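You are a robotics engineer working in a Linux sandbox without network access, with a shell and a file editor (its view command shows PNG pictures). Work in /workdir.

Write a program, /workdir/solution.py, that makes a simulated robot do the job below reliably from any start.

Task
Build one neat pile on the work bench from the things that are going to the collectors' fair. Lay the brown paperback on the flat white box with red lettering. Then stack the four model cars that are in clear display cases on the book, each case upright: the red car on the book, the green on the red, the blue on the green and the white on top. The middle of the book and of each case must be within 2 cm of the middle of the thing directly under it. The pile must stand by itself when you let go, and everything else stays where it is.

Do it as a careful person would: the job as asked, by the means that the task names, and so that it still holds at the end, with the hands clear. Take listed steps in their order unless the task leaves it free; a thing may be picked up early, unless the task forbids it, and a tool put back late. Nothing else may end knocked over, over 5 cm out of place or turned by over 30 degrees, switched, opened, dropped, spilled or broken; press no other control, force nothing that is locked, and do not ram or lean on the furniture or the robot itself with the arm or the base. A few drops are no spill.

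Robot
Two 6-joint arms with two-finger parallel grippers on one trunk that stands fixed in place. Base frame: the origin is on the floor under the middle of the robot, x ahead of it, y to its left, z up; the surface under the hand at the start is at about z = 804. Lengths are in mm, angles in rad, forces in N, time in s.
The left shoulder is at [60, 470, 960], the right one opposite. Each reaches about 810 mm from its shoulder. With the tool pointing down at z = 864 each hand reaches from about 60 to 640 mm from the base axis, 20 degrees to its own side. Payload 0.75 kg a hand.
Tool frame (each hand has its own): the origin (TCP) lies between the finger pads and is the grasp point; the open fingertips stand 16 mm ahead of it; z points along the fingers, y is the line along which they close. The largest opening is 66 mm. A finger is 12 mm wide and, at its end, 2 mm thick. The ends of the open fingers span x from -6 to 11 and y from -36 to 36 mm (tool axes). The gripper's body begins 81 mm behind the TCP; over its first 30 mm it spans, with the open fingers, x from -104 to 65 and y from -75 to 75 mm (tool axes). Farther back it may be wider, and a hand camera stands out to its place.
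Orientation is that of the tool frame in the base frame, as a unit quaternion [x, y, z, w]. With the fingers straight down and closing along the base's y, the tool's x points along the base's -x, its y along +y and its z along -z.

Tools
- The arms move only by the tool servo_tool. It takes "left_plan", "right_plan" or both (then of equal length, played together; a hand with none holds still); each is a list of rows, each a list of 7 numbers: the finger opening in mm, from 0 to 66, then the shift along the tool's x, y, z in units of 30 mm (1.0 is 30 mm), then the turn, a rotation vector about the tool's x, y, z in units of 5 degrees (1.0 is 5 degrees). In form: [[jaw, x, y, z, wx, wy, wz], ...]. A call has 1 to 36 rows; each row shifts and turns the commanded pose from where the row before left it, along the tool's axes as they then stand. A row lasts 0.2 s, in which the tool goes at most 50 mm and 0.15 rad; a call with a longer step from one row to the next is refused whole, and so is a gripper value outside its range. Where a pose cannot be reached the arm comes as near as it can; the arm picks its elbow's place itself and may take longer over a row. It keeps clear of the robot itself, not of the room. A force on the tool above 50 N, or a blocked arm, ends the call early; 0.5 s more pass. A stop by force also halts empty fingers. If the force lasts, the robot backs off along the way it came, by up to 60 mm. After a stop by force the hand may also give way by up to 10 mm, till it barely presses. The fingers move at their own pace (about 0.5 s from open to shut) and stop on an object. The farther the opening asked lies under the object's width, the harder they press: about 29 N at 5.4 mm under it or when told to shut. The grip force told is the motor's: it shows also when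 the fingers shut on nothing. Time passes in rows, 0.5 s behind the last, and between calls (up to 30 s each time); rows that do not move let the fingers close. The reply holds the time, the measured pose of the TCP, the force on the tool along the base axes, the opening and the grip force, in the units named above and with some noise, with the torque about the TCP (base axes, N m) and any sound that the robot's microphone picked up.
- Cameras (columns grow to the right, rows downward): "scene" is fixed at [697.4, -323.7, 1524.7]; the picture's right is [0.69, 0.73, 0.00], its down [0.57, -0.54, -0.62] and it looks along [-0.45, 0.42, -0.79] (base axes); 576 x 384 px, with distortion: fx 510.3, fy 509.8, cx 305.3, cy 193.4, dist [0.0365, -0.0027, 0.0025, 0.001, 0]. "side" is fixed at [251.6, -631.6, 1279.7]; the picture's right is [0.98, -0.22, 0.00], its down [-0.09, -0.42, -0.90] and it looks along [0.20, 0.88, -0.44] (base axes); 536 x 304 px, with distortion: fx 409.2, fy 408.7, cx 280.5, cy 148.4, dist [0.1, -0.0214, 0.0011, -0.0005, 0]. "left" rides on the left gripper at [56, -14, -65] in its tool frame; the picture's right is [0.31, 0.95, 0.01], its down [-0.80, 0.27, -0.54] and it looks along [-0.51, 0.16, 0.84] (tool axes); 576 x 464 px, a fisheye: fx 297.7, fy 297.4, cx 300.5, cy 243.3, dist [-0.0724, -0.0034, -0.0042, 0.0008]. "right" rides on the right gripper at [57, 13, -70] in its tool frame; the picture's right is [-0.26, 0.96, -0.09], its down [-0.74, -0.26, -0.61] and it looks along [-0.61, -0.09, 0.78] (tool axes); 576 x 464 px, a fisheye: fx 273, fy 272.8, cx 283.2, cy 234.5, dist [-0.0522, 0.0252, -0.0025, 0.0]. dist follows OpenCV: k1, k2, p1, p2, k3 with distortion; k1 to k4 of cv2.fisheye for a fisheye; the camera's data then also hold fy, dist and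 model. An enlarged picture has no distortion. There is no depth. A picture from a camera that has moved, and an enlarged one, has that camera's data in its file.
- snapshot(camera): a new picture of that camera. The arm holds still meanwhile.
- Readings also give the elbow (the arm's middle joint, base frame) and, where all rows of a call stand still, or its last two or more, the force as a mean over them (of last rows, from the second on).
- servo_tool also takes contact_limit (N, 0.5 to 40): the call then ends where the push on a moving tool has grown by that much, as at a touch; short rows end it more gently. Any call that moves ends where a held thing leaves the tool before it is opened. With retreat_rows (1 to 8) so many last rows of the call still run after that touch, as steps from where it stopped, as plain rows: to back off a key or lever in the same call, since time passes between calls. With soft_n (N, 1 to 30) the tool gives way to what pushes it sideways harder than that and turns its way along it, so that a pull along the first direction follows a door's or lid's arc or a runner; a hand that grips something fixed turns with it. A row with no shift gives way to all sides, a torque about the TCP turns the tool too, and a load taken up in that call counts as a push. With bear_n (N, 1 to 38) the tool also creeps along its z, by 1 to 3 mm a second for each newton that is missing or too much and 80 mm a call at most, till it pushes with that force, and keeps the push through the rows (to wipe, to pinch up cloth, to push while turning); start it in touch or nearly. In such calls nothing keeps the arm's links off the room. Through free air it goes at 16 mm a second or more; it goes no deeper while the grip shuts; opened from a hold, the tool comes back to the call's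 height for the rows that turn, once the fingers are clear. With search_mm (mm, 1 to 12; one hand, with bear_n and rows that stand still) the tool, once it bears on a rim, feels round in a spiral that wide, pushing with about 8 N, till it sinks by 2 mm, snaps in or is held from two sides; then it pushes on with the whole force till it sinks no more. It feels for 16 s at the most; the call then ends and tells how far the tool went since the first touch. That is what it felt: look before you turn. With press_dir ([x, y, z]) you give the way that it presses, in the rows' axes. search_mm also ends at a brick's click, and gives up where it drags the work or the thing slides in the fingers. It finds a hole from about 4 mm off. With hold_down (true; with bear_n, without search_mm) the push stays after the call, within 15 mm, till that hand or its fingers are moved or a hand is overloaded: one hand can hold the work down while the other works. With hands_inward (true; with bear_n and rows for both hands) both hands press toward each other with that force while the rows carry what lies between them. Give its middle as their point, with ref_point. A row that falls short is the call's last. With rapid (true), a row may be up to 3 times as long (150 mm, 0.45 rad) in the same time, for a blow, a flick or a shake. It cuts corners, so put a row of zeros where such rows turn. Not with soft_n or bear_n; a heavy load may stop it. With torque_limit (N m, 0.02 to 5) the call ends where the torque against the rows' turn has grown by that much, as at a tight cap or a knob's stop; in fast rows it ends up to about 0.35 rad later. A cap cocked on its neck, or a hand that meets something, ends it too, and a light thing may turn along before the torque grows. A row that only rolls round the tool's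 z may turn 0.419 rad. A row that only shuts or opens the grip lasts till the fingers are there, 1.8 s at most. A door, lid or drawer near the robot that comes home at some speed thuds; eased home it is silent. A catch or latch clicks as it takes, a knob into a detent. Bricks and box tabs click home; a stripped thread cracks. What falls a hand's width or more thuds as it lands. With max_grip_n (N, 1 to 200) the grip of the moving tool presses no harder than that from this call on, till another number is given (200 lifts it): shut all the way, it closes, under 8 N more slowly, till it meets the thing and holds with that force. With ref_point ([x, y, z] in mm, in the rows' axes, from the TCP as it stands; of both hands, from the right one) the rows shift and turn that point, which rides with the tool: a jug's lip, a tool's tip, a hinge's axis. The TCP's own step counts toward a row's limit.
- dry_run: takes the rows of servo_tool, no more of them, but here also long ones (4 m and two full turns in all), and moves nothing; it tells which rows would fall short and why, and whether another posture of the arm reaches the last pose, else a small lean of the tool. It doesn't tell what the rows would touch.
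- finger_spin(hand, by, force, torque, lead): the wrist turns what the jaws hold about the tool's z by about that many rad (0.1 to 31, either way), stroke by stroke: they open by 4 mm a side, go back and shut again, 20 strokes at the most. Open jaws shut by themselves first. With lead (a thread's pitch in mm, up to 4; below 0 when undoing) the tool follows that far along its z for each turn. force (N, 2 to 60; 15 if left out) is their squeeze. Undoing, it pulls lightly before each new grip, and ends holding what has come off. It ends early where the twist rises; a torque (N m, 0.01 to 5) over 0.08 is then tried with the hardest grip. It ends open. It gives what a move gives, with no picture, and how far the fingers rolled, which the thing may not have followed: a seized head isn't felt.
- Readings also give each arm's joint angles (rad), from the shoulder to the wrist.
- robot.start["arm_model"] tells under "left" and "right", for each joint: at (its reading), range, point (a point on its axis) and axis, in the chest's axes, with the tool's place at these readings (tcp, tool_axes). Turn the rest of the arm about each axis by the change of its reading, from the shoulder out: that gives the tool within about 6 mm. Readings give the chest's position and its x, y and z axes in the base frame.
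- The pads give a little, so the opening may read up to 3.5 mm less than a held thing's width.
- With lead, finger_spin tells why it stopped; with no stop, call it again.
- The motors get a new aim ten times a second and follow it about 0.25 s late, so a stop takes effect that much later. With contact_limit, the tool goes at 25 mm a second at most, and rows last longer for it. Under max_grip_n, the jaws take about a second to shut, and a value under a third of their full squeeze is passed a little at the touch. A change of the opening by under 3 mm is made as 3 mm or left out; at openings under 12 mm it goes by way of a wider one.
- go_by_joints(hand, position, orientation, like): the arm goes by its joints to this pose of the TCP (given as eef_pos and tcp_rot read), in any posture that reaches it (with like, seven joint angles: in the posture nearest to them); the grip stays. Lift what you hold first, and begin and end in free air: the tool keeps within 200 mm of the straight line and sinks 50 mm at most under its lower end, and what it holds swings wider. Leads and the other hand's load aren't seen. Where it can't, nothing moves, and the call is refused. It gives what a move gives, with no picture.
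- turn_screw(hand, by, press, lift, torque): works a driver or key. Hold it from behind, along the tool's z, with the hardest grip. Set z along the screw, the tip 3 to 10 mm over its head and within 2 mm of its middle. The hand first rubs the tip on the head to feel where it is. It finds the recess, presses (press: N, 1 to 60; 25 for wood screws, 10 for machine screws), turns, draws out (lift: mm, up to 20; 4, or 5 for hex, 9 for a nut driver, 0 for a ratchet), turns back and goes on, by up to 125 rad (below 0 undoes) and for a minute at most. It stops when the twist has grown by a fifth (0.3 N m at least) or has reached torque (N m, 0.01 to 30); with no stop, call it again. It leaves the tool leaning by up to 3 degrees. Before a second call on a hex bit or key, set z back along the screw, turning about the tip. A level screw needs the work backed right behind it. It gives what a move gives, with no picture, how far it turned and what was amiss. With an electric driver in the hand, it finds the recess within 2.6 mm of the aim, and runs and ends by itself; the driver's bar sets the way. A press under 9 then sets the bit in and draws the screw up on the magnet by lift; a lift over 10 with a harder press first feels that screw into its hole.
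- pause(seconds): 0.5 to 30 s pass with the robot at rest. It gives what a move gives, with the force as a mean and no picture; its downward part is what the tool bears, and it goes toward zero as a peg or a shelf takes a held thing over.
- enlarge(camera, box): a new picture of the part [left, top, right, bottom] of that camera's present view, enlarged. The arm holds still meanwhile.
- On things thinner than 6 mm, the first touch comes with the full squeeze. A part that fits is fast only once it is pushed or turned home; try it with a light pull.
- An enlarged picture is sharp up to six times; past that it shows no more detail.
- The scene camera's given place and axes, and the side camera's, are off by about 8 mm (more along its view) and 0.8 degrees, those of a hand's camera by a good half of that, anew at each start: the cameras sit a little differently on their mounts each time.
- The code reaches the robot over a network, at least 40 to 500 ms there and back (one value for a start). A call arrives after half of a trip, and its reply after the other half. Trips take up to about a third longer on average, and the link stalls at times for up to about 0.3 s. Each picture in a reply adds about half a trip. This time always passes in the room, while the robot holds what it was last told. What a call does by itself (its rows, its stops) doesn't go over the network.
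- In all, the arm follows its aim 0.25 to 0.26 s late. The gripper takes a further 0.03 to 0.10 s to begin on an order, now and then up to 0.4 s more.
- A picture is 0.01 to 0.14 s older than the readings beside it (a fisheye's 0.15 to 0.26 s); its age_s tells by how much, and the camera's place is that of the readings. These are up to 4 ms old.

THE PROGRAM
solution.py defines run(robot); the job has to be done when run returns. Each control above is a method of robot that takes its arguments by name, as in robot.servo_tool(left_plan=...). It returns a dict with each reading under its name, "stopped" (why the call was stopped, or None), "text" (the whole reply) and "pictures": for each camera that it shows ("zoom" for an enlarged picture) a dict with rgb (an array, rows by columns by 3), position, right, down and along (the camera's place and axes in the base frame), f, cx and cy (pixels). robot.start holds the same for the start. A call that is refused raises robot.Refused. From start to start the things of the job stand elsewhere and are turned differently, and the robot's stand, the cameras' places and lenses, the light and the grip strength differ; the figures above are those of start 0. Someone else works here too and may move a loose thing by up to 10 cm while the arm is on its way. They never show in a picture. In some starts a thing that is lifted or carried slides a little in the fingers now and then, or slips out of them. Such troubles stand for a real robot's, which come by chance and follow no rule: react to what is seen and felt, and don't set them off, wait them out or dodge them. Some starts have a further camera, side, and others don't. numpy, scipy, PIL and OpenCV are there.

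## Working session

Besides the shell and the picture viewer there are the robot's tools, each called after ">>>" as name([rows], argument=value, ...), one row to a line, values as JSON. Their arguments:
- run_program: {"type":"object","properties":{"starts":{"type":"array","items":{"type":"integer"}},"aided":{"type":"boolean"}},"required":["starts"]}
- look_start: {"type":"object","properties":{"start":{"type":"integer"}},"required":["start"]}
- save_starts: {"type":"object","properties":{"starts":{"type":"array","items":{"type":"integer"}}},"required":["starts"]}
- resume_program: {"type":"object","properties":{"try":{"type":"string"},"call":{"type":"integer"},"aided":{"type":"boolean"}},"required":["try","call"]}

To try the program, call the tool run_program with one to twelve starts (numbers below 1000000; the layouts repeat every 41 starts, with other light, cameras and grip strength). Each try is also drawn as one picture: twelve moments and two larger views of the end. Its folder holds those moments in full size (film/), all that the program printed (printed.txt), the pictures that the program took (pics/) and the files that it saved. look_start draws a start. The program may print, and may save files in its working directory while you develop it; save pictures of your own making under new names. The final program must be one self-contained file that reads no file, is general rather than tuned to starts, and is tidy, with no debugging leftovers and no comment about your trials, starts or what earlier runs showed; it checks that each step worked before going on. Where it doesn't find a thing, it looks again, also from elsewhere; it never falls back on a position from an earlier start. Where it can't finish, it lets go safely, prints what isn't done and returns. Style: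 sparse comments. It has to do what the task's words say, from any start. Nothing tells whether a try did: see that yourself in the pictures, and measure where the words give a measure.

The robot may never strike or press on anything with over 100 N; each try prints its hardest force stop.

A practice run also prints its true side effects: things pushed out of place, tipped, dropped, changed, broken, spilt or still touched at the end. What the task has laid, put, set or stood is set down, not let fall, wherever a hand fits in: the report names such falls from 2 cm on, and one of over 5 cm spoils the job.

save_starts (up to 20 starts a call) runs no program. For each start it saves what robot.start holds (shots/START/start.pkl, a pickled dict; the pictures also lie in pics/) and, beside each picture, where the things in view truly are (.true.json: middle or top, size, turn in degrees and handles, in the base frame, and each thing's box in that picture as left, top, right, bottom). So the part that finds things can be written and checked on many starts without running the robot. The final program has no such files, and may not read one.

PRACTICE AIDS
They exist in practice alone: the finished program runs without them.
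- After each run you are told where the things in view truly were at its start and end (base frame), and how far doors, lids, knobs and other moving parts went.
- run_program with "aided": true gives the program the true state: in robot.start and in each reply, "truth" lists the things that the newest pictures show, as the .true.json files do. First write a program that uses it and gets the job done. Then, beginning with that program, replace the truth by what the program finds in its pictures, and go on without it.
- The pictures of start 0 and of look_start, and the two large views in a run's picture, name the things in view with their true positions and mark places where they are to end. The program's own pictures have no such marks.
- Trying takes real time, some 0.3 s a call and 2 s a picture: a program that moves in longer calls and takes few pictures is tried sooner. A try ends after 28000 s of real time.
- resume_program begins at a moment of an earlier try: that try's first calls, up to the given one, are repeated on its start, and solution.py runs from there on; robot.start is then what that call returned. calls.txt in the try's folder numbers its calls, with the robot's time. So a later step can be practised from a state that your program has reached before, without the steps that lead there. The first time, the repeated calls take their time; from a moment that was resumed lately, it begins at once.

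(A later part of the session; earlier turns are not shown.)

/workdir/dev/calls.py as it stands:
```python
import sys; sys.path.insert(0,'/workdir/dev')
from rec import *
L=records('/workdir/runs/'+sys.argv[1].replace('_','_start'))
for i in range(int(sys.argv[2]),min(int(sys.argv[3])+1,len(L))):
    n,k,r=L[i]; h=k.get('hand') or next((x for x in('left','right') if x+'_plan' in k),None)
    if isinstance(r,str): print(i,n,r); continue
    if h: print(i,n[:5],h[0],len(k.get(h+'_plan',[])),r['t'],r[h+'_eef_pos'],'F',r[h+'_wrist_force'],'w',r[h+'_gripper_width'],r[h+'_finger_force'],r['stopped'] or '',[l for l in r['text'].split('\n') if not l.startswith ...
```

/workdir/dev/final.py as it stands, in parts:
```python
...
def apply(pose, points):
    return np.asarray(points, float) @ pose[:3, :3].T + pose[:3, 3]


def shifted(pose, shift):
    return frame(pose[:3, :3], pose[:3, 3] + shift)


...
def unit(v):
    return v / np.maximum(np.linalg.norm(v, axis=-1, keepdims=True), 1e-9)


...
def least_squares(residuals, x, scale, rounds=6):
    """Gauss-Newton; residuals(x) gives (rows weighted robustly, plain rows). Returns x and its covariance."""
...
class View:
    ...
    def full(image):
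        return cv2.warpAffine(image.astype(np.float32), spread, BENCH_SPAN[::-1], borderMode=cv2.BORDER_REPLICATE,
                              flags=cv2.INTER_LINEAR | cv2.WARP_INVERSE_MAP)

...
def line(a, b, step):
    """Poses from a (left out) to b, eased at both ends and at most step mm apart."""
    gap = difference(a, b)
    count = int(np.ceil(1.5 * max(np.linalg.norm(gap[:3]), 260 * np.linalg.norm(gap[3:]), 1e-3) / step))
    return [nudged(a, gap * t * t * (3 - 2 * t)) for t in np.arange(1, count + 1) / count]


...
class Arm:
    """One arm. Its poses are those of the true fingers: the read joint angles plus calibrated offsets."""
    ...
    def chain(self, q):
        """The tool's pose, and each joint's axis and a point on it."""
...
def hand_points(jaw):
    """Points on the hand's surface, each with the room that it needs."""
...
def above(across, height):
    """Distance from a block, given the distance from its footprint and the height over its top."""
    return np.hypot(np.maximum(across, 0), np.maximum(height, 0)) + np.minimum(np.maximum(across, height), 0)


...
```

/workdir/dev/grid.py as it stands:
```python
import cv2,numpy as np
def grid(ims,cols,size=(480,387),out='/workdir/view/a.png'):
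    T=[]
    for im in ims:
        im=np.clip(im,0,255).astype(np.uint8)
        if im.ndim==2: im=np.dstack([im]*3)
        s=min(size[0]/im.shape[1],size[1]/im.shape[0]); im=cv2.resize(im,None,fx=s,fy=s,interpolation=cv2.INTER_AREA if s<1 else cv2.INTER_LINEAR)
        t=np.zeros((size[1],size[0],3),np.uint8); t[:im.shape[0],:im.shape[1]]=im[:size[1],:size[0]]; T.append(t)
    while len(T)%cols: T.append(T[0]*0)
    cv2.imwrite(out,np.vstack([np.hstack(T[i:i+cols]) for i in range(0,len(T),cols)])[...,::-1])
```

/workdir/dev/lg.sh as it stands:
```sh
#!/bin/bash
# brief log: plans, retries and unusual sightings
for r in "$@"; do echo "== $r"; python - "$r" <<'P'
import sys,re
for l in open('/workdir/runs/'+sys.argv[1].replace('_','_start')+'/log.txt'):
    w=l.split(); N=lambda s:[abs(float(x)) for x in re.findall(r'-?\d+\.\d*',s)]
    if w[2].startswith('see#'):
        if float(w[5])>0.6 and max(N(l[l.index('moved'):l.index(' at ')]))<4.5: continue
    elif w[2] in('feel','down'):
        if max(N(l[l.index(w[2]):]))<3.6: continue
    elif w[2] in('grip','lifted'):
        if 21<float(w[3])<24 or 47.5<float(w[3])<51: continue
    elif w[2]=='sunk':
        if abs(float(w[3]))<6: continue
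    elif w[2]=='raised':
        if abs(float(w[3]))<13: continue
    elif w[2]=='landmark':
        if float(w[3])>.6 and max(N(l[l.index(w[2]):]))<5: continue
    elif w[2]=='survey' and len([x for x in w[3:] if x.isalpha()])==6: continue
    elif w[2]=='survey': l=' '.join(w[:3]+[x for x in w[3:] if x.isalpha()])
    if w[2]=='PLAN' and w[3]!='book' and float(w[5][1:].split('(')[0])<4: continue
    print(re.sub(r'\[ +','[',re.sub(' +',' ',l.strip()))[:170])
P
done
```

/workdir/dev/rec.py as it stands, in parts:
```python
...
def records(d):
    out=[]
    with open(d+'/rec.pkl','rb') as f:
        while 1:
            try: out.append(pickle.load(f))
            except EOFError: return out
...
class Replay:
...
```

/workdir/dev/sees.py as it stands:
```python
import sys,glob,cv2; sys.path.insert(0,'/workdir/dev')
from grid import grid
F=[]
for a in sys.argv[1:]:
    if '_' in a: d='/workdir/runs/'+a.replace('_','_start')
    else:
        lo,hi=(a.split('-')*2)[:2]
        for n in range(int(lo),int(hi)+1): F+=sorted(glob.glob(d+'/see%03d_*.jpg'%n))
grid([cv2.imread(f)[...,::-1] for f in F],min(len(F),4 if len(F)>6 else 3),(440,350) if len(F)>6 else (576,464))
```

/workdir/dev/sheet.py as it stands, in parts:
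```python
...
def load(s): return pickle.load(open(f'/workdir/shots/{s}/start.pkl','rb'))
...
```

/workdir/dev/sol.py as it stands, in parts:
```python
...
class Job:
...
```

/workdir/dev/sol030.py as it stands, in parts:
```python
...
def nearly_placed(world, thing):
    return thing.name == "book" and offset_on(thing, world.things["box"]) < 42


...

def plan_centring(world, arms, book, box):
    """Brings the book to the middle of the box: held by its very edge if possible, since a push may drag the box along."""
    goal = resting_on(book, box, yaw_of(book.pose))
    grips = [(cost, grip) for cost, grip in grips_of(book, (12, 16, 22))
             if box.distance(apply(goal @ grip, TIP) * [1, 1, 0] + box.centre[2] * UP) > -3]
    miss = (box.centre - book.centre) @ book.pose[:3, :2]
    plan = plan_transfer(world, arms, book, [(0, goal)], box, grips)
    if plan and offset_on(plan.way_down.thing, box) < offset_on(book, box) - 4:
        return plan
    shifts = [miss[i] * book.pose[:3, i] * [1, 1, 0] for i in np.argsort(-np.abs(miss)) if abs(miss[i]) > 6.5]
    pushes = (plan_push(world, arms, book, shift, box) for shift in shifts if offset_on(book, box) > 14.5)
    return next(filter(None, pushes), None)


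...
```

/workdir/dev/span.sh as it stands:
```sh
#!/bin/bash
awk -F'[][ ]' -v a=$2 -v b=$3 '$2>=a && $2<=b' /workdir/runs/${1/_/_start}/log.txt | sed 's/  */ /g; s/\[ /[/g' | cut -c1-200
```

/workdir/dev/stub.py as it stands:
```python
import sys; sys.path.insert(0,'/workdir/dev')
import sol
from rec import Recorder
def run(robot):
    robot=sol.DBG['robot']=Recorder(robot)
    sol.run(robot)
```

>>> run_program(starts=[48])

```text
start 48: the program ran to its end; ended at 387 s after 648 calls; force stops 0; side effects: none; picture: runs/031_start48/film.png
truly, at the start (base frame, mm): paperback middle [464.0, 217.0, 863.0], turned 91.0 degrees; document box middle [356.0, 183.0, 818.0], turned 74.0 degrees; cased model car middle [542.0, 181.0, 826.0], turned 8.0 degrees; cased model car middle [592.0, 59.0, 826.0], turned 17.0 degrees; cased model car middle [325.0, -199.0, 826.0], turned -85.0 degrees; cased model car middle [408.0, -199.0, 826.0], turned -79.0 degrees; parts box middle [461.0, 306.0, 828.0], turned -88.0 degrees; paint jar cap middle [614.0, -49.0, 843.0], turned -147.0 degrees; paint jar middle [614.0, -49.0, 820.0], turned -147.0 degrees; flat rechargeable battery middle [585.0, -249.0, 810.0], turned -50.0 degrees; paint jar cap middle [637.0, -180.0, 843.0], turned -123.0 degrees; paint jar middle [637.0, -180.0, 820.0], turned -123.0 degrees; paint jar cap middle [686.0, -128.0, 843.0], turned -82.0 degrees; paint jar middle [686.0, -128.0, 820.0], turned -82.0 degrees; dull fastback body shell middle [614.0, 274.0, 811.0], turned -43.0 degrees; front wheels middle [591.0, 367.0, 820.0], turned to -0.0 degrees (shut 0.0, open 360.0)
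truly, at the end (base frame, mm): paperback middle [464.0, 217.0, 863.0], turned 91.0 degrees; document box middle [356.0, 183.0, 818.0], turned 74.0 degrees; cased model car middle [542.0, 181.0, 826.0], turned 8.0 degrees; cased model car middle [592.0, 59.0, 826.0], turned 17.0 degrees; cased model car middle [325.0, -199.0, 826.0], turned -85.0 degrees; cased model car middle [408.0, -199.0, 826.0], turned -79.0 degrees; parts box middle [461.0, 306.0, 828.0], turned -88.0 degrees; front wheels middle [553.0, 522.0, 818.0], turned to -0.0 degrees (shut 0.0, open 360.0); rebuilt coupe middle [567.0, 541.0, 813.0], turned -127.0 degrees; rear wheels middle [580.0, 559.0, 818.0], turned to -0.0 degrees (shut 0.0, open 360.0); rear wheels middle [596.0, 414.0, 820.0], turned to -0.0 degrees (shut 0.0, open 360.0)
truly, parts that move: front wheels turns from 0 (shut) to 360 (open) degrees: -0 at the start, -0 to -0 on the way, -0 at the end; rear wheels turns from 0 (shut) to 360 (open) degrees: -0 at the start, -0 to -0 on the way, -0 at the end; rear wheels turns from 0 (shut) to 360 (open) degrees: -0 at the start, -0 to -0 on the way, -0 at the end; rear wheels turns from 0 (shut) to 360 (open) degrees: -0 at the start, -0 to -0 on the way, -0 at the end
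8, 19, 20, 21, 22, 24, 26, 28, 32, 33, 35 (row 18: the arm would meet the robot's body; short by 4.0 mm and 0.0 rad; no clear posture reaches the last pose from here; it does with the tool turned by [0.0, 0.524, 0.0] rad about the base axes)", 'pictures': {}}
{'stopped': None, 'text': "right hand would fall short: row 30, 31, 33, 35 (row 30: the arm would meet the robot's body; short by 3.0 mm and 0.0 rad; no clear posture reaches the last pose from here; it does with the tool turned by [0.175, 0.332, -0.367] rad about the base axes)", 'right hand would fall short': "row 30, 31, 33, 35 (row 30: the arm would meet the robot's body; short by 3.0 mm and 0.0 rad; no clear posture reaches the last pose from here; it does with the tool turned by [0.175, 0.332, -0.367] rad about the base axes)", 'pictures': {}}
{'stopped': None, 'text': "right hand would fall short: row 24, 25, 26, 27, 28, 29, 30, 31, 32, 33, 34, 35 (row 24: the arm would meet the robot's body; short by 4.0 mm and 0.0 rad; no clear posture reaches the last pose from here; it does with the tool turned by [-0.157, 0.349, 0.367] rad about the base axes)", 'right hand would fall short': "row 24, 25, 26, 27, 28, 29, 30, 31, 32, 33, 34, 35 (row 24: the arm would meet the robot's body; short by 4.0 mm and 0.0 rad; no clear posture reaches the last pose from here; it does with the tool turned by [-0.157, 0.349, 0.367] rad about the base axes)", 'pictures': {}}
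{'stopped': None, 'text': "right hand would fall short: row 25, 26, 28, 30, 33, 35 (row 25: the arm would meet the robot's body; short by 3.0 mm and 0.0 rad; no clear posture reaches the last pose from here; it does with the tool turned by [0.087, 0.367, -0.367] rad about the base axes)", 'right hand would fall short': "row 25, 26, 28, 30, 33, 35 (row 25: the arm would meet the robot's body; short by 3.0 mm and 0.0 rad; no clear posture reaches the last pose from here; it does with the tool turned by [0.087, 0.367, -0.367] rad about the base axes)", 'pictures': {}}
{'stopped': None, 'text': "right hand would fall short: row 20, 21, 22, 23, 24, 25, 26, 27, 28, 29, 30, 31, 32, 33, 34, 35 (row 20: the arm would meet the robot's body; short by 5.0 mm and 0.0 rad; no clear posture reaches the last pose from here)", 'right hand would fall short': "row 20, 21, 22, 23, 24, 25, 26, 27, 28, 29, 30, 31, 32, 33, 34, 35 (row 20: the arm would meet the robot's body; short by 5.0 mm and 0.0 rad; no clear posture reaches the last pose from here)", 'pictures': {}}
```

```bash
cd /workdir && cp dev/stub.py solution.py && cat > dev/t_guard2.py <<'P'
import sys,pickle,re; sys.path.insert(0,'/workdir/dev')
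from rec import *
import final as S, numpy as np
np.set_printoptions(precision=0,suppress=True)
D=pickle.load(open('/workdir/runs/031_start48/probe.pkl','rb'))
L=records('/workdir/runs/030_start48')
class R: start=L[0][2]
A={h:S.Arm(R,h) for h in S.HANDS}
import collections
why=collections.Counter(); B=[]
for h,poses,path,t in D:
    m=re.search(r'\(row (\d+): ([^;]*); short by ([\d.]+) mm',t)
    why[m.group(2) if m else t[:40]]+=1
    if not m or 'body' not in m.group(2): continue
    i=int(m.group(1))-6
    if i<1: why['early']+=1; continue
    d=S.unit(poses[0][:3,3]-poses[-1][:3,3])
    B.append((h,S.shifted(poses[i],d*float(m.group(3))),path[i-1],d))
print(why)
pickle.dump(B,open('/tmp/B.pk','wb'))
P=S.hand_points(66.)[:,:3]; rows=[]
for h,pose,q,d in B:
    W=S.apply(pose,P); g=S.above(W[:,0]-150,W[:,2]-836); k=g.argmin()
    rows.append([g[k],*P[k],*W[k],np.hypot(*W[:,:2].T).min(),*A[h].chain(q)[2][3]])
rows=np.array(rows)
import cv2
img=np.full((500,1500,3),255,np.uint8)
for r in rows:
    c=(0,0,255) if abs(r[2])>60 else (255,0,0) if r[1]>30 else (0,160,0)
    cv2.circle(img,(int((r[4]-100)*4),int((890-r[6])*4)),2,c,-1)
    cv2.circle(img,(int(750+r[5]*.8),int(400-r[0]*6)),2,c,-1)
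    cv2.circle(img,(int(1000+r[7]*1.5),int(400-r[0]*6)),2,c,-1)
cv2.polylines(img,[np.array([[0,216],[200,216],[200,500]])],False,(0,0,0))
for g in (0,10,20,30): cv2.line(img,(500,400-6*g),(1500,400-6*g),(180,180,180))
cv2.imwrite('/workdir/view/a.png',img)
P
python dev/t_guard2.py
```

```text
Counter({"the arm would meet the robot's body": 635, 'every row is in reach': 5})
```

View /workdir/view/a.png

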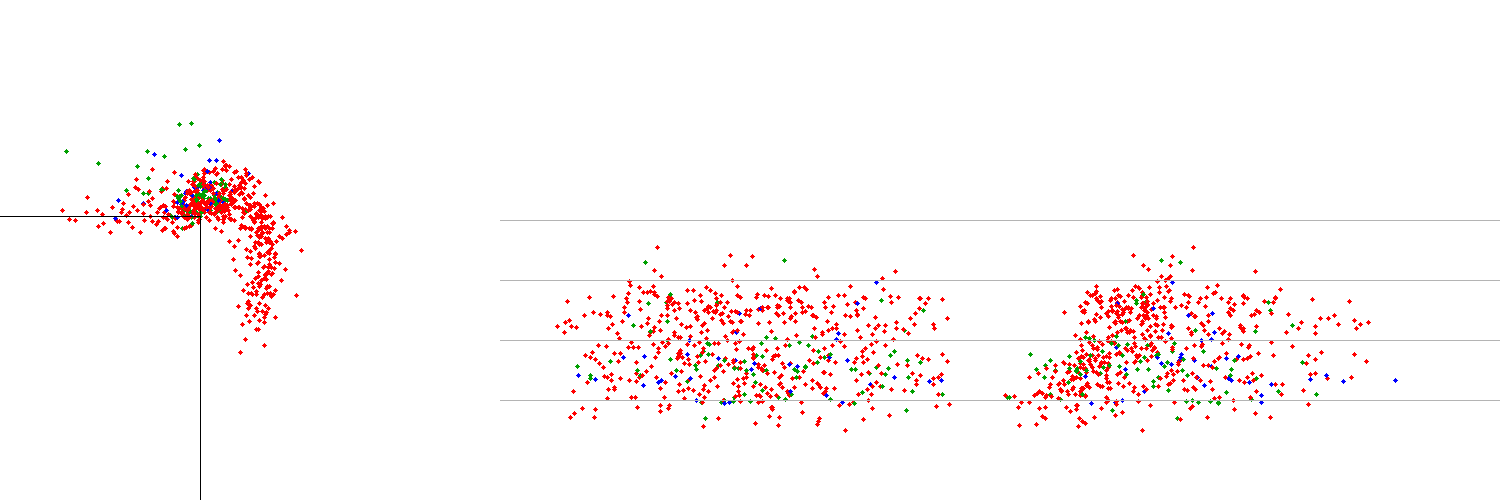

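```bash
cd /workdir && cat > dev/t_guard3.py <<'P'
import sys,pickle,re; sys.path.insert(0,'/workdir/dev')
import final as S, numpy as np
from scipy.optimize import least_squares
np.set_printoptions(precision=1,suppress=True)
B=pickle.load(open('/tmp/B.pk','rb'))
T=np.array([b[1] for b in B]); left=np.array([b[0]=='left' for b in B])
def gaps(P,x0,z0):
    W=P@T[:,:3,:3].transpose(0,2,1)+T[:,None,:3,3]
    return S.above(W[...,0]-x0,W[...,2]-z0).min(1)
def rep(n,f,x):
    r=least_squares(f,x,loss='soft_l1',f_scale=2); e=f(r.x); print(n,r.x,'std',e.std().round(2),np.percentile(e,[1,5,50,95,99,100])); return r.x,e
P=S.hand_points(66.)[:,:3]
rep('plain',lambda x:gaps(P,x[0],x[1])-x[2],[150,825,12])
rep('plain0',lambda x:gaps(P,x[0],x[1]),[160,836])
def box(lo,hi,n=12):
    g=np.stack(np.meshgrid(*[np.linspace(0,1,n)]*3),-1).reshape(-1,3); g=g[((g==0)|(g==1)).sum(1)>=2]
    return lo+g*(np.array(hi)-lo)
def f(x):
    Q=np.r_[box([x[3],-x[4],x[5]],[x[6],x[4],x[7]]),box([x[8],-x[9],x[10]],[x[11],x[9],-106]),box([-x[12],-x[12],-232],[x[12],x[12],-150]),box([40,-x[13],x[15]],[x[14],x[13],-58])]
    return gaps(Q,x[0],x[1])-x[2]
x,e=rep('boxes',f,[150,825,12,-23,75,-108,21,-81,-104,26,-150,26,32,26,66,-92])
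P
python dev/t_guard3.py
```

```text
plain [231.8 902.1 -65. ] std 2.79 [-6.7 -4.3  0.   4.8  7.3  8.7]
plain0 [166.8 837.2] std 2.81 [-6.8 -4.4 -0.   4.7  7.4  8.7]
boxes [ 182.5  848.3   -5.2  -24.1   64.6  -98.3   17.7  -65.9 -119.6   13.7
 -176.1   26.    27.9   17.3   31.3 -130.8] std 2.87 [-6.8 -4.5  0.   4.1  9.  12.2]
```

```bash
cd /workdir && cat dev/end.py; ls runs/030_start49 | grep -v "^see" | tr '\n' ' '; cat dev/dbg.py; dev/lg.sh 030_42 | head -14;  dev/lg.sh 030_49 030_79 | head -60
```

```text
import sys
from PIL import Image
ims=[Image.open('/workdir/runs/'+r.replace('_','_start')+'/film.png').crop((0,600,1280,1000)) for r in sys.argv[1:]]
o=Image.new('RGB',(1280,400*len(ims)))
for i,m in enumerate(ims): o.paste(m,(0,400*i))
o.resize((960,300*len(ims))).save('/workdir/view/a.png')
calls.txt film film.png log.txt pics printed.txt rec.pkl solution.py w1.pk 
# ---- dev only
import time as _time
np.set_printoptions(precision=1,suppress=True,linewidth=200)
DBG=dict(robot=None,n=0,dir='.',log=None,t0=_time.time())
def dbg(*a):
    r=DBG['robot']
    if r is None: return
    if DBG['log'] is None: DBG['log']=open(DBG['dir']+'/log.txt','w')
    print('[%d %.0fs]'%(r.n,r.t),*[round(float(x),2) if isinstance(x,(float,np.floating)) else x for x in a],file=DBG['log'],flush=True)
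def dbg_plan(p,job):
    if DBG['robot'] is not None:
        import pickle; DBG['k']=DBG.get('k',0)+1; arms=[copy.copy(a) for a in job.arms]
        for a in arms: a.robot=None
        if p is None or DBG['k']==1 or p.cost>12: pickle.dump((job.world,arms),open('%s/w%d.pk'%(DBG['dir'],DBG['k']),'wb'))
    if p is None: return dbg('plan NONE')
    if p.grip is None: return dbg('PUSH',p.arm.hand,p.cost,p.way_down.thing.centre-p.way_in.thing.centre)
    if p.partner: return dbg('CLASP c%.1f'%p.cost,*[x for q in (p,p.partner) for x in (apply(q.grip,TIP).round(),'lean%.0f'%(np.arccos(-q.grip[2,2])/DEG),q.way_in.jaw)],p.way_in.thing.centre,'>',p.way_down.thing.centre,round(yaw_of(p.way_down.thing.pose)/DEG))
    w=p.way_in.poses[2]; d=p.way_down.poses[2]
    dbg('PLAN %s %s c%.1f(%.1f %.1f) tip%s head %.0f>%.0f pitch %.0f>%.0f jaw%.0f'%(p.way_in.thing.name,p.arm.hand,p.cost,p.way_in.cost,p.way_down.cost,apply(p.grip,TIP).round(),np.arctan2(w[1,2],w[0,2])/DEG,np.arctan2(d[1,2],d[0,2])/DEG,-np.arcsin(np.clip(w[2,2],-1,1))/DEG,-np.arcsin(np.clip(d[2,2],-1,1))/DEG,p.way_in.jaw),p.way_in.thing.centre,'>',p.way_down.thing.centre,round(yaw_of(p.way_down.thing.pose)/DEG))
def dbg_see(job,thing,views,share):
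    if DBG['robot'] is None: return
    old=job.things.get(thing.name,thing); d=difference(old.pose,thing.pose); DBG['n']+=1; counts=[]
    for k,v in enumerate(views):
        im=np.ascontiguousarray((v.rgb*(0.7+0.3*v.clear[...,None])).clip(0,255).astype(np.uint8))
        for t,c in ((old,(255,0,255)),(thing,(0,255,0))):
            o=t.outline(v,job.things.values())
            for p in v.project(apply(t.pose,o.points)): cv2.circle(im,tuple(int(round(x)) for x in p),1,c,-1)
        counts.append(len(o.points))
        cv2.putText(im,'%d %s %.2f'%(DBG['n'],thing.name,share),(5,25),0,0.8,(0,255,255),2)
        cv2.imwrite('%s/see%03d_%d.jpg'%(DBG['dir'],DBG['n'],k),im[...,::-1])
    dbg('see#%d'%DBG['n'],thing.name,'share %.2f'%share,counts,'moved',d[:3],d[3:]/DEG,'at',thing.centre)
World.failed_grasps=[]
== 030_42
[45 54s] PLAN book left c15.5(1.7 5.1) tip[21. 37. 0.] head -30>-98 pitch 17>25 jaw66 [488.7 139.1 830.5] > [333.9 127.4 827.6] 22
[150 199s] PLAN book right c8.7(2.1 6.4) tip[-69. -40. 0.] head 52>52 pitch 25>25 jaw66 [336.2 126.3 827.4] > [339.6 112.6 827. ] 22
[168 224s] see#14 book share 0.84 [159] moved [4.6 1.7 0.2] [-0.1 0.1 3.4] at [342.5 129.8 827.2]
[174 230s] see#15 book share 0.82 [40, 205] moved [2.4 3. 0.9] [2.6 0.3 5.9] at [351.7 130.4 852.1]
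[181 242s] sunk 6.53
[181 242s] sunk 6.53
[190 253s] see#17 book share 0.54 [173, 167, 223] moved [9.1 7.9 -2.7] [-0.8 -1.3 0.9] at [348.7 120.6 824.3]
[190 253s] PLAN book right c11.7(4.7 6.0) tip[-74. -43. 0.] head 53>54 pitch 18>19 jaw66 [348.7 120.6 824.3] > [339.6 112.6 827. ] 24
[197 267s] see#18 book share 0.58 [223, 179] moved [1.1 1.1 3.3] [0.6 1.2 -0.3] at [349.7 121.7 827.7]
[231 309s] see#23 book share 0.60 [172, 223, 179] moved [0.3 2.7 -0. ] [0.1 0.2 0.4] at [339.9 115.4 827. ]
[247 332s] feel [-0.1 0.1 -6.1]
[255 342s] raised 13.92
[258 343s] see#27 red share 0.41 [55, 38] moved [-8.1 -3.2 -11.6] [-1.3 1.9 -0.4] at [493.7 -10.8 851. ]
== 030_49
[46 53s] PLAN book left c22.9(4.4 9.7) tip[53. 36. 0.] head -44>-83 pitch 20>25 jaw66 [456.9 104.9 834.1] > [314.6 95.8 835.4] 52
[79 120s] sunk 22.8
[90 135s] see#9 book share 0.73 [223, 193, 196] moved [-5.9 -2.3 -1.4] [0.3 0. -5.2] at [286.4 108.3 834. ]
[151 201s] PLAN book left c8.9(1.6 7.0) tip[69. 40. 0.] head -103>-103 pitch 25>25 jaw66 [287. 107.8 835.3] > [315.2 91.4 835.5] 47
[175 231s] see#15 book share 0.87 [150, 182] moved [-1.6 2.5 7.1] [-5.3 -0.2 -1.1] at [278.5 105.5 868.3]
[189 252s] see#17 book share 0.87 [191, 223, 196] moved [-2.4 -6.2 -1.8] [-0.6 -0.1 -1.6] at [312.8 85.2 833.7]
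[189 252s] see#18 box share 0.60 [62, 60, 63] moved [0.6 1.6 -0.6] [0. 0. -0.9] at [315.8 93. 808.9]
[200 267s] see#20 red share 0.00 [72] moved [0. 0. 0.] [0. 0. 0.] at [463.6 -10.9 817.5]
[201 267s] see#21 red share 0.00 [72, 50] moved [0. 0. 0.] [0. 0. 0.] at [463.6 -10.9 817.5]
[201 267s] RETRY the red is not where it should be
[288 368s] see#26 red share 0.60 [41, 58] moved [1.6 0.6 -1.6] [0.7 0.4 0.5] at [322.8 89. 913.6]
[296 379s] PLAN green left c4.8(0.0 0.0) tip[-3. 0. -10.] head -11>-135 pitch 41>41 jaw66 [586.3 -0.4 817.4] > [310.4 85.2 914.6] 45
[326 418s] down [0.3 -2. 7.3]
== 030_79
[44 54s] PLAN book left c20.3(2.8 12.2) tip[60. -35. 0.] head -118>-88 pitch 18>25 jaw66 [426.9 216.6 863.2] > [280.1 163.2 845. ] 122
[86 136s] see#9 book share 0.60 [141, 226, 169] moved [3.3 3.5 0.2] [-0.4 -0.2 0.2] at [282.8 167.2 845.2]
[86 136s] see#10 box share 0.60 [0, 0, 56] moved [-1.1 -0.7 0. ] [0. 0. -0.3] at [278.4 163.1 819. ]
[144 202s] PLAN book left c11.1(1.6 8.3) tip[-76. 44. 0.] head -88>-88 pitch 25>25 jaw66 [293.1 149.2 844.8] > [279.3 163.7 845.3] -58
[170 235s] see#15 book share 0.89 [103, 176] moved [7. -1.4 -1.9] [0.8 -0.9 1.2] at [302.8 139. 872.5]
[183 254s] see#17 book share 0.62 [179, 222, 194] moved [2.5 -4.9 1.4] [0.4 0.9 -0.9] at [281.7 158.8 846.6]
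[251 347s] see#33 green share 0.55 [69, 52] moved [0.3 -0.2 -0.3] [-0.3 -0.1 0.8] at [282.4 157.5 926.1]
[276 379s] see#41 green share 0.58 [20, 52] moved [0.3 0.4 0.5] [0. -0. -0.1] at [282.8 158. 926.6]
[285 391s] see#43 green share 0.57 [18, 52] moved [0.8 -1.3 -0.1] [-0. -0. -0.] at [283.3 156.3 926. ]
[285 391s] PLAN white right c17.5(0.0 1.5) tip[-25. 0. 1.] head 73>120 pitch 32>32 jaw66 [418.6 -231.6 828.8] > [281.5 157.2 1021.3] 120
[311 424s] see#47 white share 0.87 [55, 69] moved [0.2 4.5 -1.4] [-0.2 0.2 -0.2] at [415.4 -228.9 895.4]
[324 446s] see#50 white share 0.58 [67, 52] moved [-0.7 -1.8 -1.8] [0.1 -0.2 -0.4] at [280.8 155.3 1019.4]
[324 446s] see#51 blue share 0.54 [48, 52] moved [-0.1 -0.1 -0.1] [-0. -0. 0.] at [281.3 157. 974.1]
```

```bash
cd /workdir && python dev/calls.py 030_79 76 92 | cut -c1-110; dev/span.sh 030_79 86 160 | cut -c1-230; python dev/calls.py 030_49 76 87 | cut -c1-110; dev/span.sh 030_49 66 91 | cut -c1-150; python dev/sees.py 030_79 9 030_49 7-9
```

```text
76 servo l 10 122.8 [282.4, 229.0, 853.1] F [4.4, 0.8, 4.2] w 66.1 0.1  
77 servo l 2 123.8 [280.5, 229.2, 852.3] F [2.5, -2.4, -8.7] w 66.1 0.0  
78 servo l 1 124.7 [281.1, 230.9, 852.8] F [8.6, -3.1, -11.2] w 66.1 0.1  
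79 servo l 1 125.5 [278.4, 229.6, 852.8] F [9.4, -0.4, -13.9] w 66.1 0.0  
80 servo l 12 128.5 [279.8, 282.7, 859.9] F [9.6, -1.7, -12.1] w 66.1 0.0  
83 servo l 20 134.7 [275.8, 304.5, 946.6] F [-0.1, -0.6, -10.4] w 66.1 0.1  
87 go_by l 0 139.1 [260.2, 363.9, 1001.5] F [1.7, -0.2, -10.0] w 66.1 0.0  
88 go_by l 0 140.6 [252.6, 471.8, 1101.2] F [2.0, 0.1, -8.3] w 66.1 0.0  
[86 136s] see#9 book share 0.60 [141, 226, 169] moved [3.3 3.5 0.2] [-0.4 -0.2 0.2] at [282.8 167.2 845.2]
[86 136s] see#10 box share 0.60 [0, 0, 56] moved [-1.1 -0.7 0. ] [0. 0. -0.3] at [278.4 163.1 819. ]
[144 202s] survey red [502.5 126.1 828.4] white [418.6 -231.6 828.8] blue [293.9 -56.3 828.1] green [483.2 -84.4 829.2] box [279.3 163.7 819.3] book [293.1 149.2 844.8]
[144 202s] PLAN book left c11.1(1.6 8.3) tip[-76. 44. 0.] head -88>-88 pitch 25>25 jaw66 [293.1 149.2 844.8] > [279.3 163.7 845.3] -58
[150 214s] see#11 book share 0.74 [223, 161] moved [0.7 -1.9 -0.5] [0.7 0.7 -0.5] at [293.8 147.3 844.3]
[154 219s] see#12 book share 0.98 [223] moved [1.5 -2.3 -0.1] [-0.9 -0.3 0.7] at [295.2 145. 844.1]
[157 222s] see#13 book share 0.98 [145] moved [-0.1 0.8 1.5] [0.2 -0.2 0. ] at [295.1 145.8 845.6]
76 servo l 9 114.4 [290.9, 178.5, 877.3] F [4.6, -0.7, 4.6] w 21.6 33.6  
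77 servo l 1 115.2 [288.0, 179.0, 875.3] F [5.0, -2.0, 3.8] w 21.6 33.2  
78 servo l 7 117.2 [286.7, 179.3, 865.1] F [-6.5, 4.5, 11.1] w 21.6 32.6  
79 servo l 10 119.9 [288.8, 165.6, 865.1] F [-10.0, 13.7, 21.1] w 62.7 0.1  
80 servo l 4 121.3 [287.2, 171.7, 868.9] F [6.4, -7.3, -11.8] w 66.0 0.0  
81 servo l 11 124.1 [284.2, 177.0, 841.5] F [-3.6, 4.7, 5.5] w 66.0 0.2  
82 servo l 1 124.8 [283.6, 176.7, 841.5] F [-5.1, 3.0, 5.0] w 66.0 0.1  
83 servo l 1 125.6 [283.5, 175.8, 842.0] F [-7.1, 2.1, 3.5] w 66.0 0.1  
84 servo l 10 128.2 [283.1, 219.8, 851.5] F [6.8, -5.4, -11.6] w 66.0 0.1  
87 servo l 20 134.2 [277.1, 240.9, 939.3] F [-2.0, -3.1, -9.4] w 66.0 0.0  
[67 102s] grip 21.6
[68 105s] raised 3.73
[68 105s] lifted 21.6
[71 106s] see#5 book share 0.88 [127, 204] moved [-1. 1. -0.5] [0.5 0.6 -0. ] at [456.5 100. 914.5]
[73 110s] see#6 box share 0.82 [125] moved [1. -0.9 0. ] [0. 0. -0.1] at [314.4 93.4 809.4]
[75 112s] landmark 0.89 [2. 1.1 -0.9]
[75 112s] see#7 book share 0.91 [126, 174] moved [-0.8 2.5 0.5] [-0.2 -0.4 -0.5] at [312.5 110.8 894. ]
[75 112s] see#8 box share 0.88 [160, 117] moved [-0. -0. -0.] [0. 0. -0.] at [314.3 93.3 809.4]
[78 117s] down [-1.7 0.7 -0.7]
[79 120s] sunk 22.8
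[81 124s] sunk -0.75
[90 135s] see#9 book share 0.73 [223, 193, 196] moved [-5.9 -2.3 -1.4] [0.3 0. -5.2] at [286.4 108.3 834. ]
[90 135s] see#10 box share 0.79 [53, 4, 89] moved [1.1 -1.4 -1. ] [0. 0. -1.5] at [315.5 92. 808.5]
```

View /workdir/view/a.png

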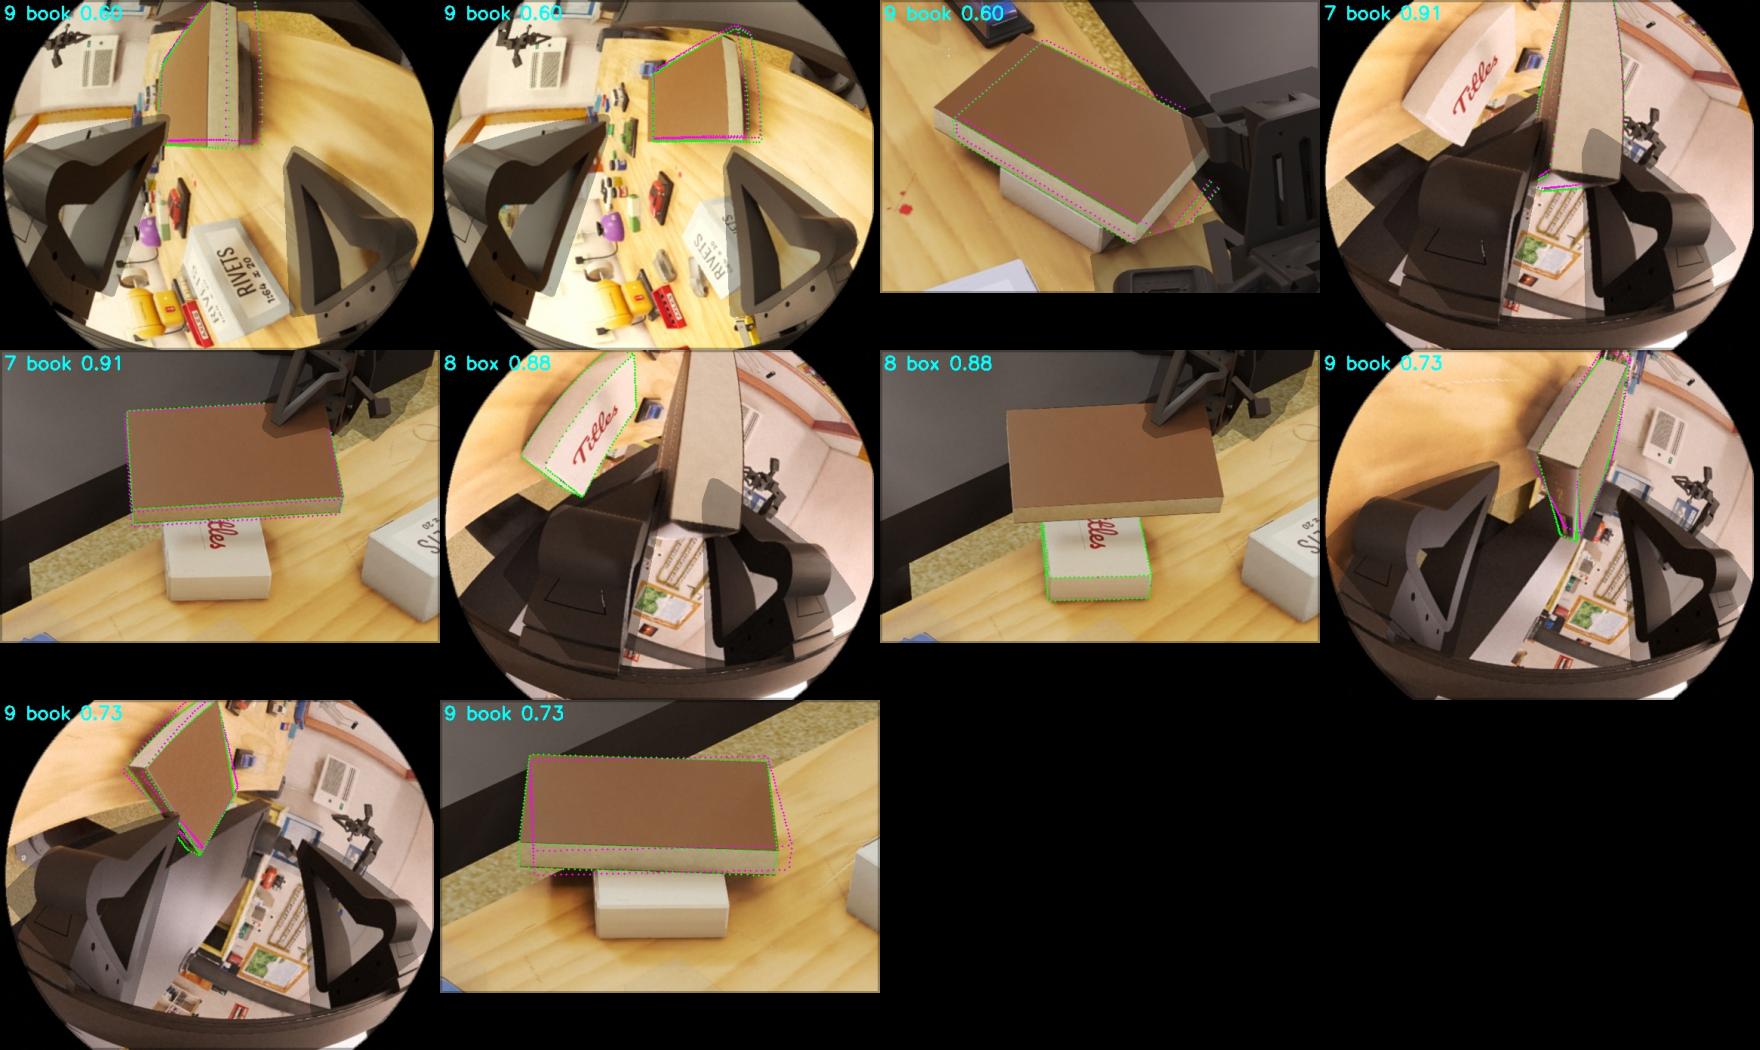

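```bash
cd /workdir && cat dev/replay.py; cat > dev/t_snap.py <<'P'
# replays a run with its code and saves the state at every see_held
import sys,pickle,copy,importlib,os; sys.path.insert(0,'/workdir/dev')
from rec import *
run=sys.argv[1]; S=importlib.import_module('sol'+run[:3])
r=Replay('/workdir/runs/'+run.replace('_','_start')); out=[]
old=S.Job.see_held
def see_held(self,arm,views):
    a=copy.copy(arm); a.robot=None; a.offset=a.offset.copy(); before=dict(self.things)
    old(self,arm,views)
    out.append(dict(n=r.n,arm=a,views=views,before=before,after=dict(self.things),level=self.world.bench.level,centring=S.nearly_placed(self.world,self.errand.way_in.thing)))
S.Job.see_held=see_held
try: S.run(r)
except End as e: print(run,e)
os.makedirs('/tmp/snap',exist_ok=True); pickle.dump(out,open('/tmp/snap/%s.pk'%run,'wb')); print(run,len(out),sum(o['centring'] for o in out))
P
export OMP_NUM_THREADS=1; time (echo 030_42 030_48 030_49 030_79 029_38 029_48 | xargs -n1 -P2 timeout 280 python dev/t_snap.py 2>&1 | grep -E "^0[23]")
```

```text
import sys,os,pickle; sys.path.insert(0,'/workdir/dev')
import sol
from sol import *
from rec import *
def rundir(a): return '/workdir/runs/'+a.replace('_','_start')
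def upto(a,n):
    r=Replay(rundir(a)); r.log=r.log[:n+1]; os.makedirs('/workdir/runs/000_start0',exist_ok=True); DBG.update(robot=r,dir='/workdir/runs/000_start0')
    job=Job(r)
    try: job.work()
    except End as e: print('END',r.n,e)
    return job
030_42 6 2
030_48 15 1
030_49 11 1
030_79 11 1
029_38 12 1
029_48 18 2
real	5m18.800s
user	9m8.893s
sys	0m2.955s
```

```bash
cd /workdir && sed -n 175,340p src/e_things.py
```

```text
    light, red, yellow = view.tint.transpose(2, 0, 1)
    return ramp(red - 0.25 * light - 0.5 * yellow, 0.05, 0.2) * (np.abs(red - 0.2) < 0.26) * (np.abs(light + 0.47) < 0.45)


def paints(view):
    """How much each pixel has of the cars' four colours."""
    light, red, yellow = view.tint.transpose(2, 0, 1)
    red, yellow = red + 0.75 * view.tone[1], yellow + 0.85 * view.tone[2]
    return np.dstack([ramp(red, 0.35, 0.6) * (yellow < 0.4), ramp(-red, 0.1, 0.25) * ramp(yellow, 0.1, 0.25),
                      ramp(-yellow, 0.12, 0.3) * (red < 0.1), 0.7 * whiteness(view) * (np.hypot(red, yellow) < 0.22)])


def blend(views, points, feature):
    """The feature's mean over the views at the points; near and steep views count most."""
    total, weights = 0, 0.02
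    for view in views:
        if feature not in view.features:
            view.features[feature] = np.atleast_3d(feature(view)).astype(np.float32)
        image, pixels, ray = view.features[feature], view.project(points), points - view.eye
        span = np.linalg.norm(ray, axis=-1)
        weight = view.sees(pixels) * np.minimum(view.focal[0] / span, 1.2) * (0.1 + (ray[..., 2] / span) ** 2)
        total = total + view.sample(pixels, image) * weight[..., None]
        weights = weights + weight[..., None]
    return total / weights


class Bench:
    """The bench's top: its height and its near edge."""

    def __init__(self, views, grain_map):
        self.level = grain_map.level
        along = np.arange(-400.0, 400, 8)
        lines = np.array(list(itertools.product(np.arange(170.0, 360, 2), np.arange(-0.26, 0.26, 0.004))))
        cells = np.stack(np.broadcast_arrays(lines[:, :1] + lines[:, 1:] * along, along)) - BENCH_CORNER[:, None, None]
        wood = np.cumsum(grain_map.agreement() - 0.6, 0)
        merit = -0.02 * ndimage.map_coordinates(wood, cells, order=1).mean(1)
        image = blend(views, bench_grid(self.level, 2) - [40, 0, 0], colours)
        step = np.clip(image[2:] - image[:-2], -0.1, 0.1).transpose(2, 0, 1) * 10
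        merit += np.linalg.norm([ndimage.map_coordinates(s, (cells + [[[38]], [[0]]]) / 2, order=1).mean(1) for s in step], axis=0)
        self.edge, self.slant = lines[np.argmax(merit)]

    def inset(self, points):
        """How far the points lie behind the near edge."""
        return (points[..., 0] - self.edge - self.slant * points[..., 1]) / np.hypot(1, self.slant)

    def work_zone(self, step):
        grid = bench_grid(self.level, step)
        return (self.inset(grid) > 10) & (grid[..., 0] < 720) & (np.abs(grid[..., 1] - 20) < 490)


def rectangles(image, zone, half, rim, count):
    """The likeliest bright rectangles in a picture of the bench at 2 mm a pixel: (contrast, x, y, yaw)."""
    reach = int(np.hypot(*half) / 2) + 5
    grid = np.stack(np.mgrid[-reach:reach + 1, -reach:reach + 1], -1) * 2.0
    yaws, scores = np.arange(0, np.pi, 4 * DEG), []
    for yaw in yaws:
        out = (np.abs(grid @ rz(yaw)[:2, :2]) - half).max(-1)
        inner, outer = ramp(-out, -1, 1) * ramp(out, -rim - 1, -rim + 1), ramp(out, 0, 2) * ramp(-out, -7, -5)
        scores.append(cv2.filter2D(image.astype(np.float32), -1, inner / inner.sum() - outer / outer.sum()))
    best, which, found = np.max(scores, 0) * zone, np.argmax(scores, 0), []
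    for _ in range(count):
        i, j = np.unravel_index(np.argmax(best), best.shape)
        found.append((best[i, j], *(BENCH_CORNER + [2 * i, 2 * j]), yaws[which[i, j]]))
        cv2.circle(best, (int(j), int(i)), int(half[1] * 0.75), -1.0, -1)
    return found


def paint_of(case, views):
    return blend(views, apply(case.pose, lattice((32, 8, 0), 4) - 2 * UP), paints).mean(0)


def evidence(thing, share, views, level):
    """The outline's share, and more where a piled case shows its car: dark edges show poorly against the pile."""
    piled = thing.cased and thing.bottom > level + 40
    return share + 0.22 * (piled and any(paint_of(thing, [view])[CARS.index(thing.name)] > 0.15 for view in views))


def find_cases(views, bench, others, height):
    """The cases that stand upright at that height, by their cars' colours."""
    dark, found = blend(views, bench_grid(height + 4, 2), blackness)[..., 0], []
    for contrast, x, y, yaw in rectangles(dark, bench.work_zone(2), np.array([50.5, 24.8]), 6, 10):
        case = Thing(CARS[0], frame(rz(yaw), (x, y, height + 23.5)))
        shown = [v for v in views if not any(o.hides(v.eye, case.centre[None])[0] for o in others if not o.cased)]
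        paint = paint_of(case, shown or views)
        case.name = CARS[np.argmax(paint)]
        case, share = fit_edges(case, views, spread_of(4, 0.3, 0, 4), others, resize=0.02)
        ground = apply(case.pose, lattice((58, 32, 0), 8) - 20 * UP)
        around = blend(shown or views, ground[case.distance(ground) > 5], paints).mean(0)
        if contrast > 0.1 and share > 0.45 and paint.max() > 0.08 and around[np.argmax(paint)] < 0.3:
            found.append((contrast * share ** 4 * min(paint.max(), 0.2), case))
    return {case.name: case for _, case in sorted(found, key=lambda pair: pair[0])}


def find_box(views, bench, others):
    white = blend(views, bench_grid(bench.level + 30, 2), whiteness)[..., 0]
    for contrast, x, y, yaw in rectangles(white, bench.work_zone(2), np.array([60, 45]), 14, 3):
        box = Thing("box", frame(rz(yaw), (x, y, bench.level + 15)))
        box, share = fit_edges(box, views, spread_of(4, 0.7, 0, 4), others, resize=0.02)
        letters = blend(views, apply(box.pose, lattice((36, 14, 0), 1.5) + box.half[2] * UP), redness).mean()
        if contrast > 0.25 and share > 0.4 and letters > 0.005:
            return box
    return None


def find_book(views, bench):
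    """Searches the space over the bench for the brown cover, which may lie tilted."""
    step, heights, level = 4, np.arange(14, 135, 6), bench.level
    brown = np.dstack([blend(views, bench_grid(level + h, step), brownness)[..., 0] for h in heights])
    mass = ndimage.uniform_filter(brown * bench.work_zone(step)[..., None], (20, 20, 1), mode="constant").max(2)
    cover = Thing("book", np.eye(4))
    half = cover.slab * [1, 1, 0]
    rim = np.array([p for p in lattice(half, 11) if np.any(np.abs(p[:2]) > half[:2] - 1)])
    outward = np.sign(rim) * (np.abs(rim) > half - 1)
    probes = np.r_[rim - 5 * outward, rim * 0.6, rim + 5 * outward]
    signs = np.repeat([1, 0.5, -1], len(rim)) / len(rim)
    spread, rng, best = np.diag([25, 25, 22, 20 * DEG, 20 * DEG, 35 * DEG]), np.random.default_rng(0), (None, 0.4)
    for _ in range(3):
        i, j = np.unravel_index(np.argmax(mass), mass.shape)
        mass[max(i - 25, 0):i + 25, max(j - 25, 0):j + 25] = 0
        for yaw in (0, np.pi / 2):
            seed = frame(rz(yaw), (*(BENCH_CORNER + [step * i, step * j]), level + 60))

            def merit(tries):
                poses = all_nudged(seed, tries @ spread)
                points = probes @ poses[:, :3, :3].transpose(0, 2, 1) + poses[:, None, :3, 3]
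                cells = (points - [*BENCH_CORNER, level + heights[0]]) / [step, step, 6]
                return ndimage.map_coordinates(brown, cells.transpose(2, 0, 1), order=1) @ signs

            pose = nudged(seed, spread @ evolve(merit, 6, rng, size=900))
            book, share = fit_edges(cover.at(pose @ frame(pos=-cover.slab[2] * UP)), views, spread_of(6, 8, 5, 4),
                                    reaches=(9, 6, 4, 2.5, 1.5), resize=0.02)
            if share > best[1] and blend(views, apply(book.pose, rim * 0.7 + cover.slab[2] * UP), brownness).mean() > 0.35:
                best = book, share
        if best[1] > 0.55:
            break
    return best[0]


def find_things(views, bench, known):
    """The things of the job that the views show; known ones are looked for where they were, first."""
    things = {}
    for name, old in known.items():
        thing, share = fit_edges(old, views, spread_of(3, 1, 0.5, 2), known.values())
        if evidence(thing, share, views, bench.level) > 0.5:
            things[name] = thing
    found = {"book": things.get("book") or find_book(views, bench)}
    found["box"] = things.get("box") or find_box(views, bench, [t for t in found.values() if t])
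    things.update({name: thing for name, thing in found.items() if thing})
    if "box" not in things and "box" in known:
        box, share = track(known["box"], views, spread_of(12, 0.3, 0, 8), things.values())
        if share > 0.55:
            things["box"] = box
        elif "book" in things and offset_on(things["book"], known["box"]) < 40:
            things["box"] = known["box"]
    for below in (None,) + PILE[:-1]:
        if set(CARS) - set(things) and (below is None or (below in things and things[below].level)):
            height = things[below].top if below else bench.level
            things = {**find_cases(views, bench, list(things.values()), height), **things}
    return things
```

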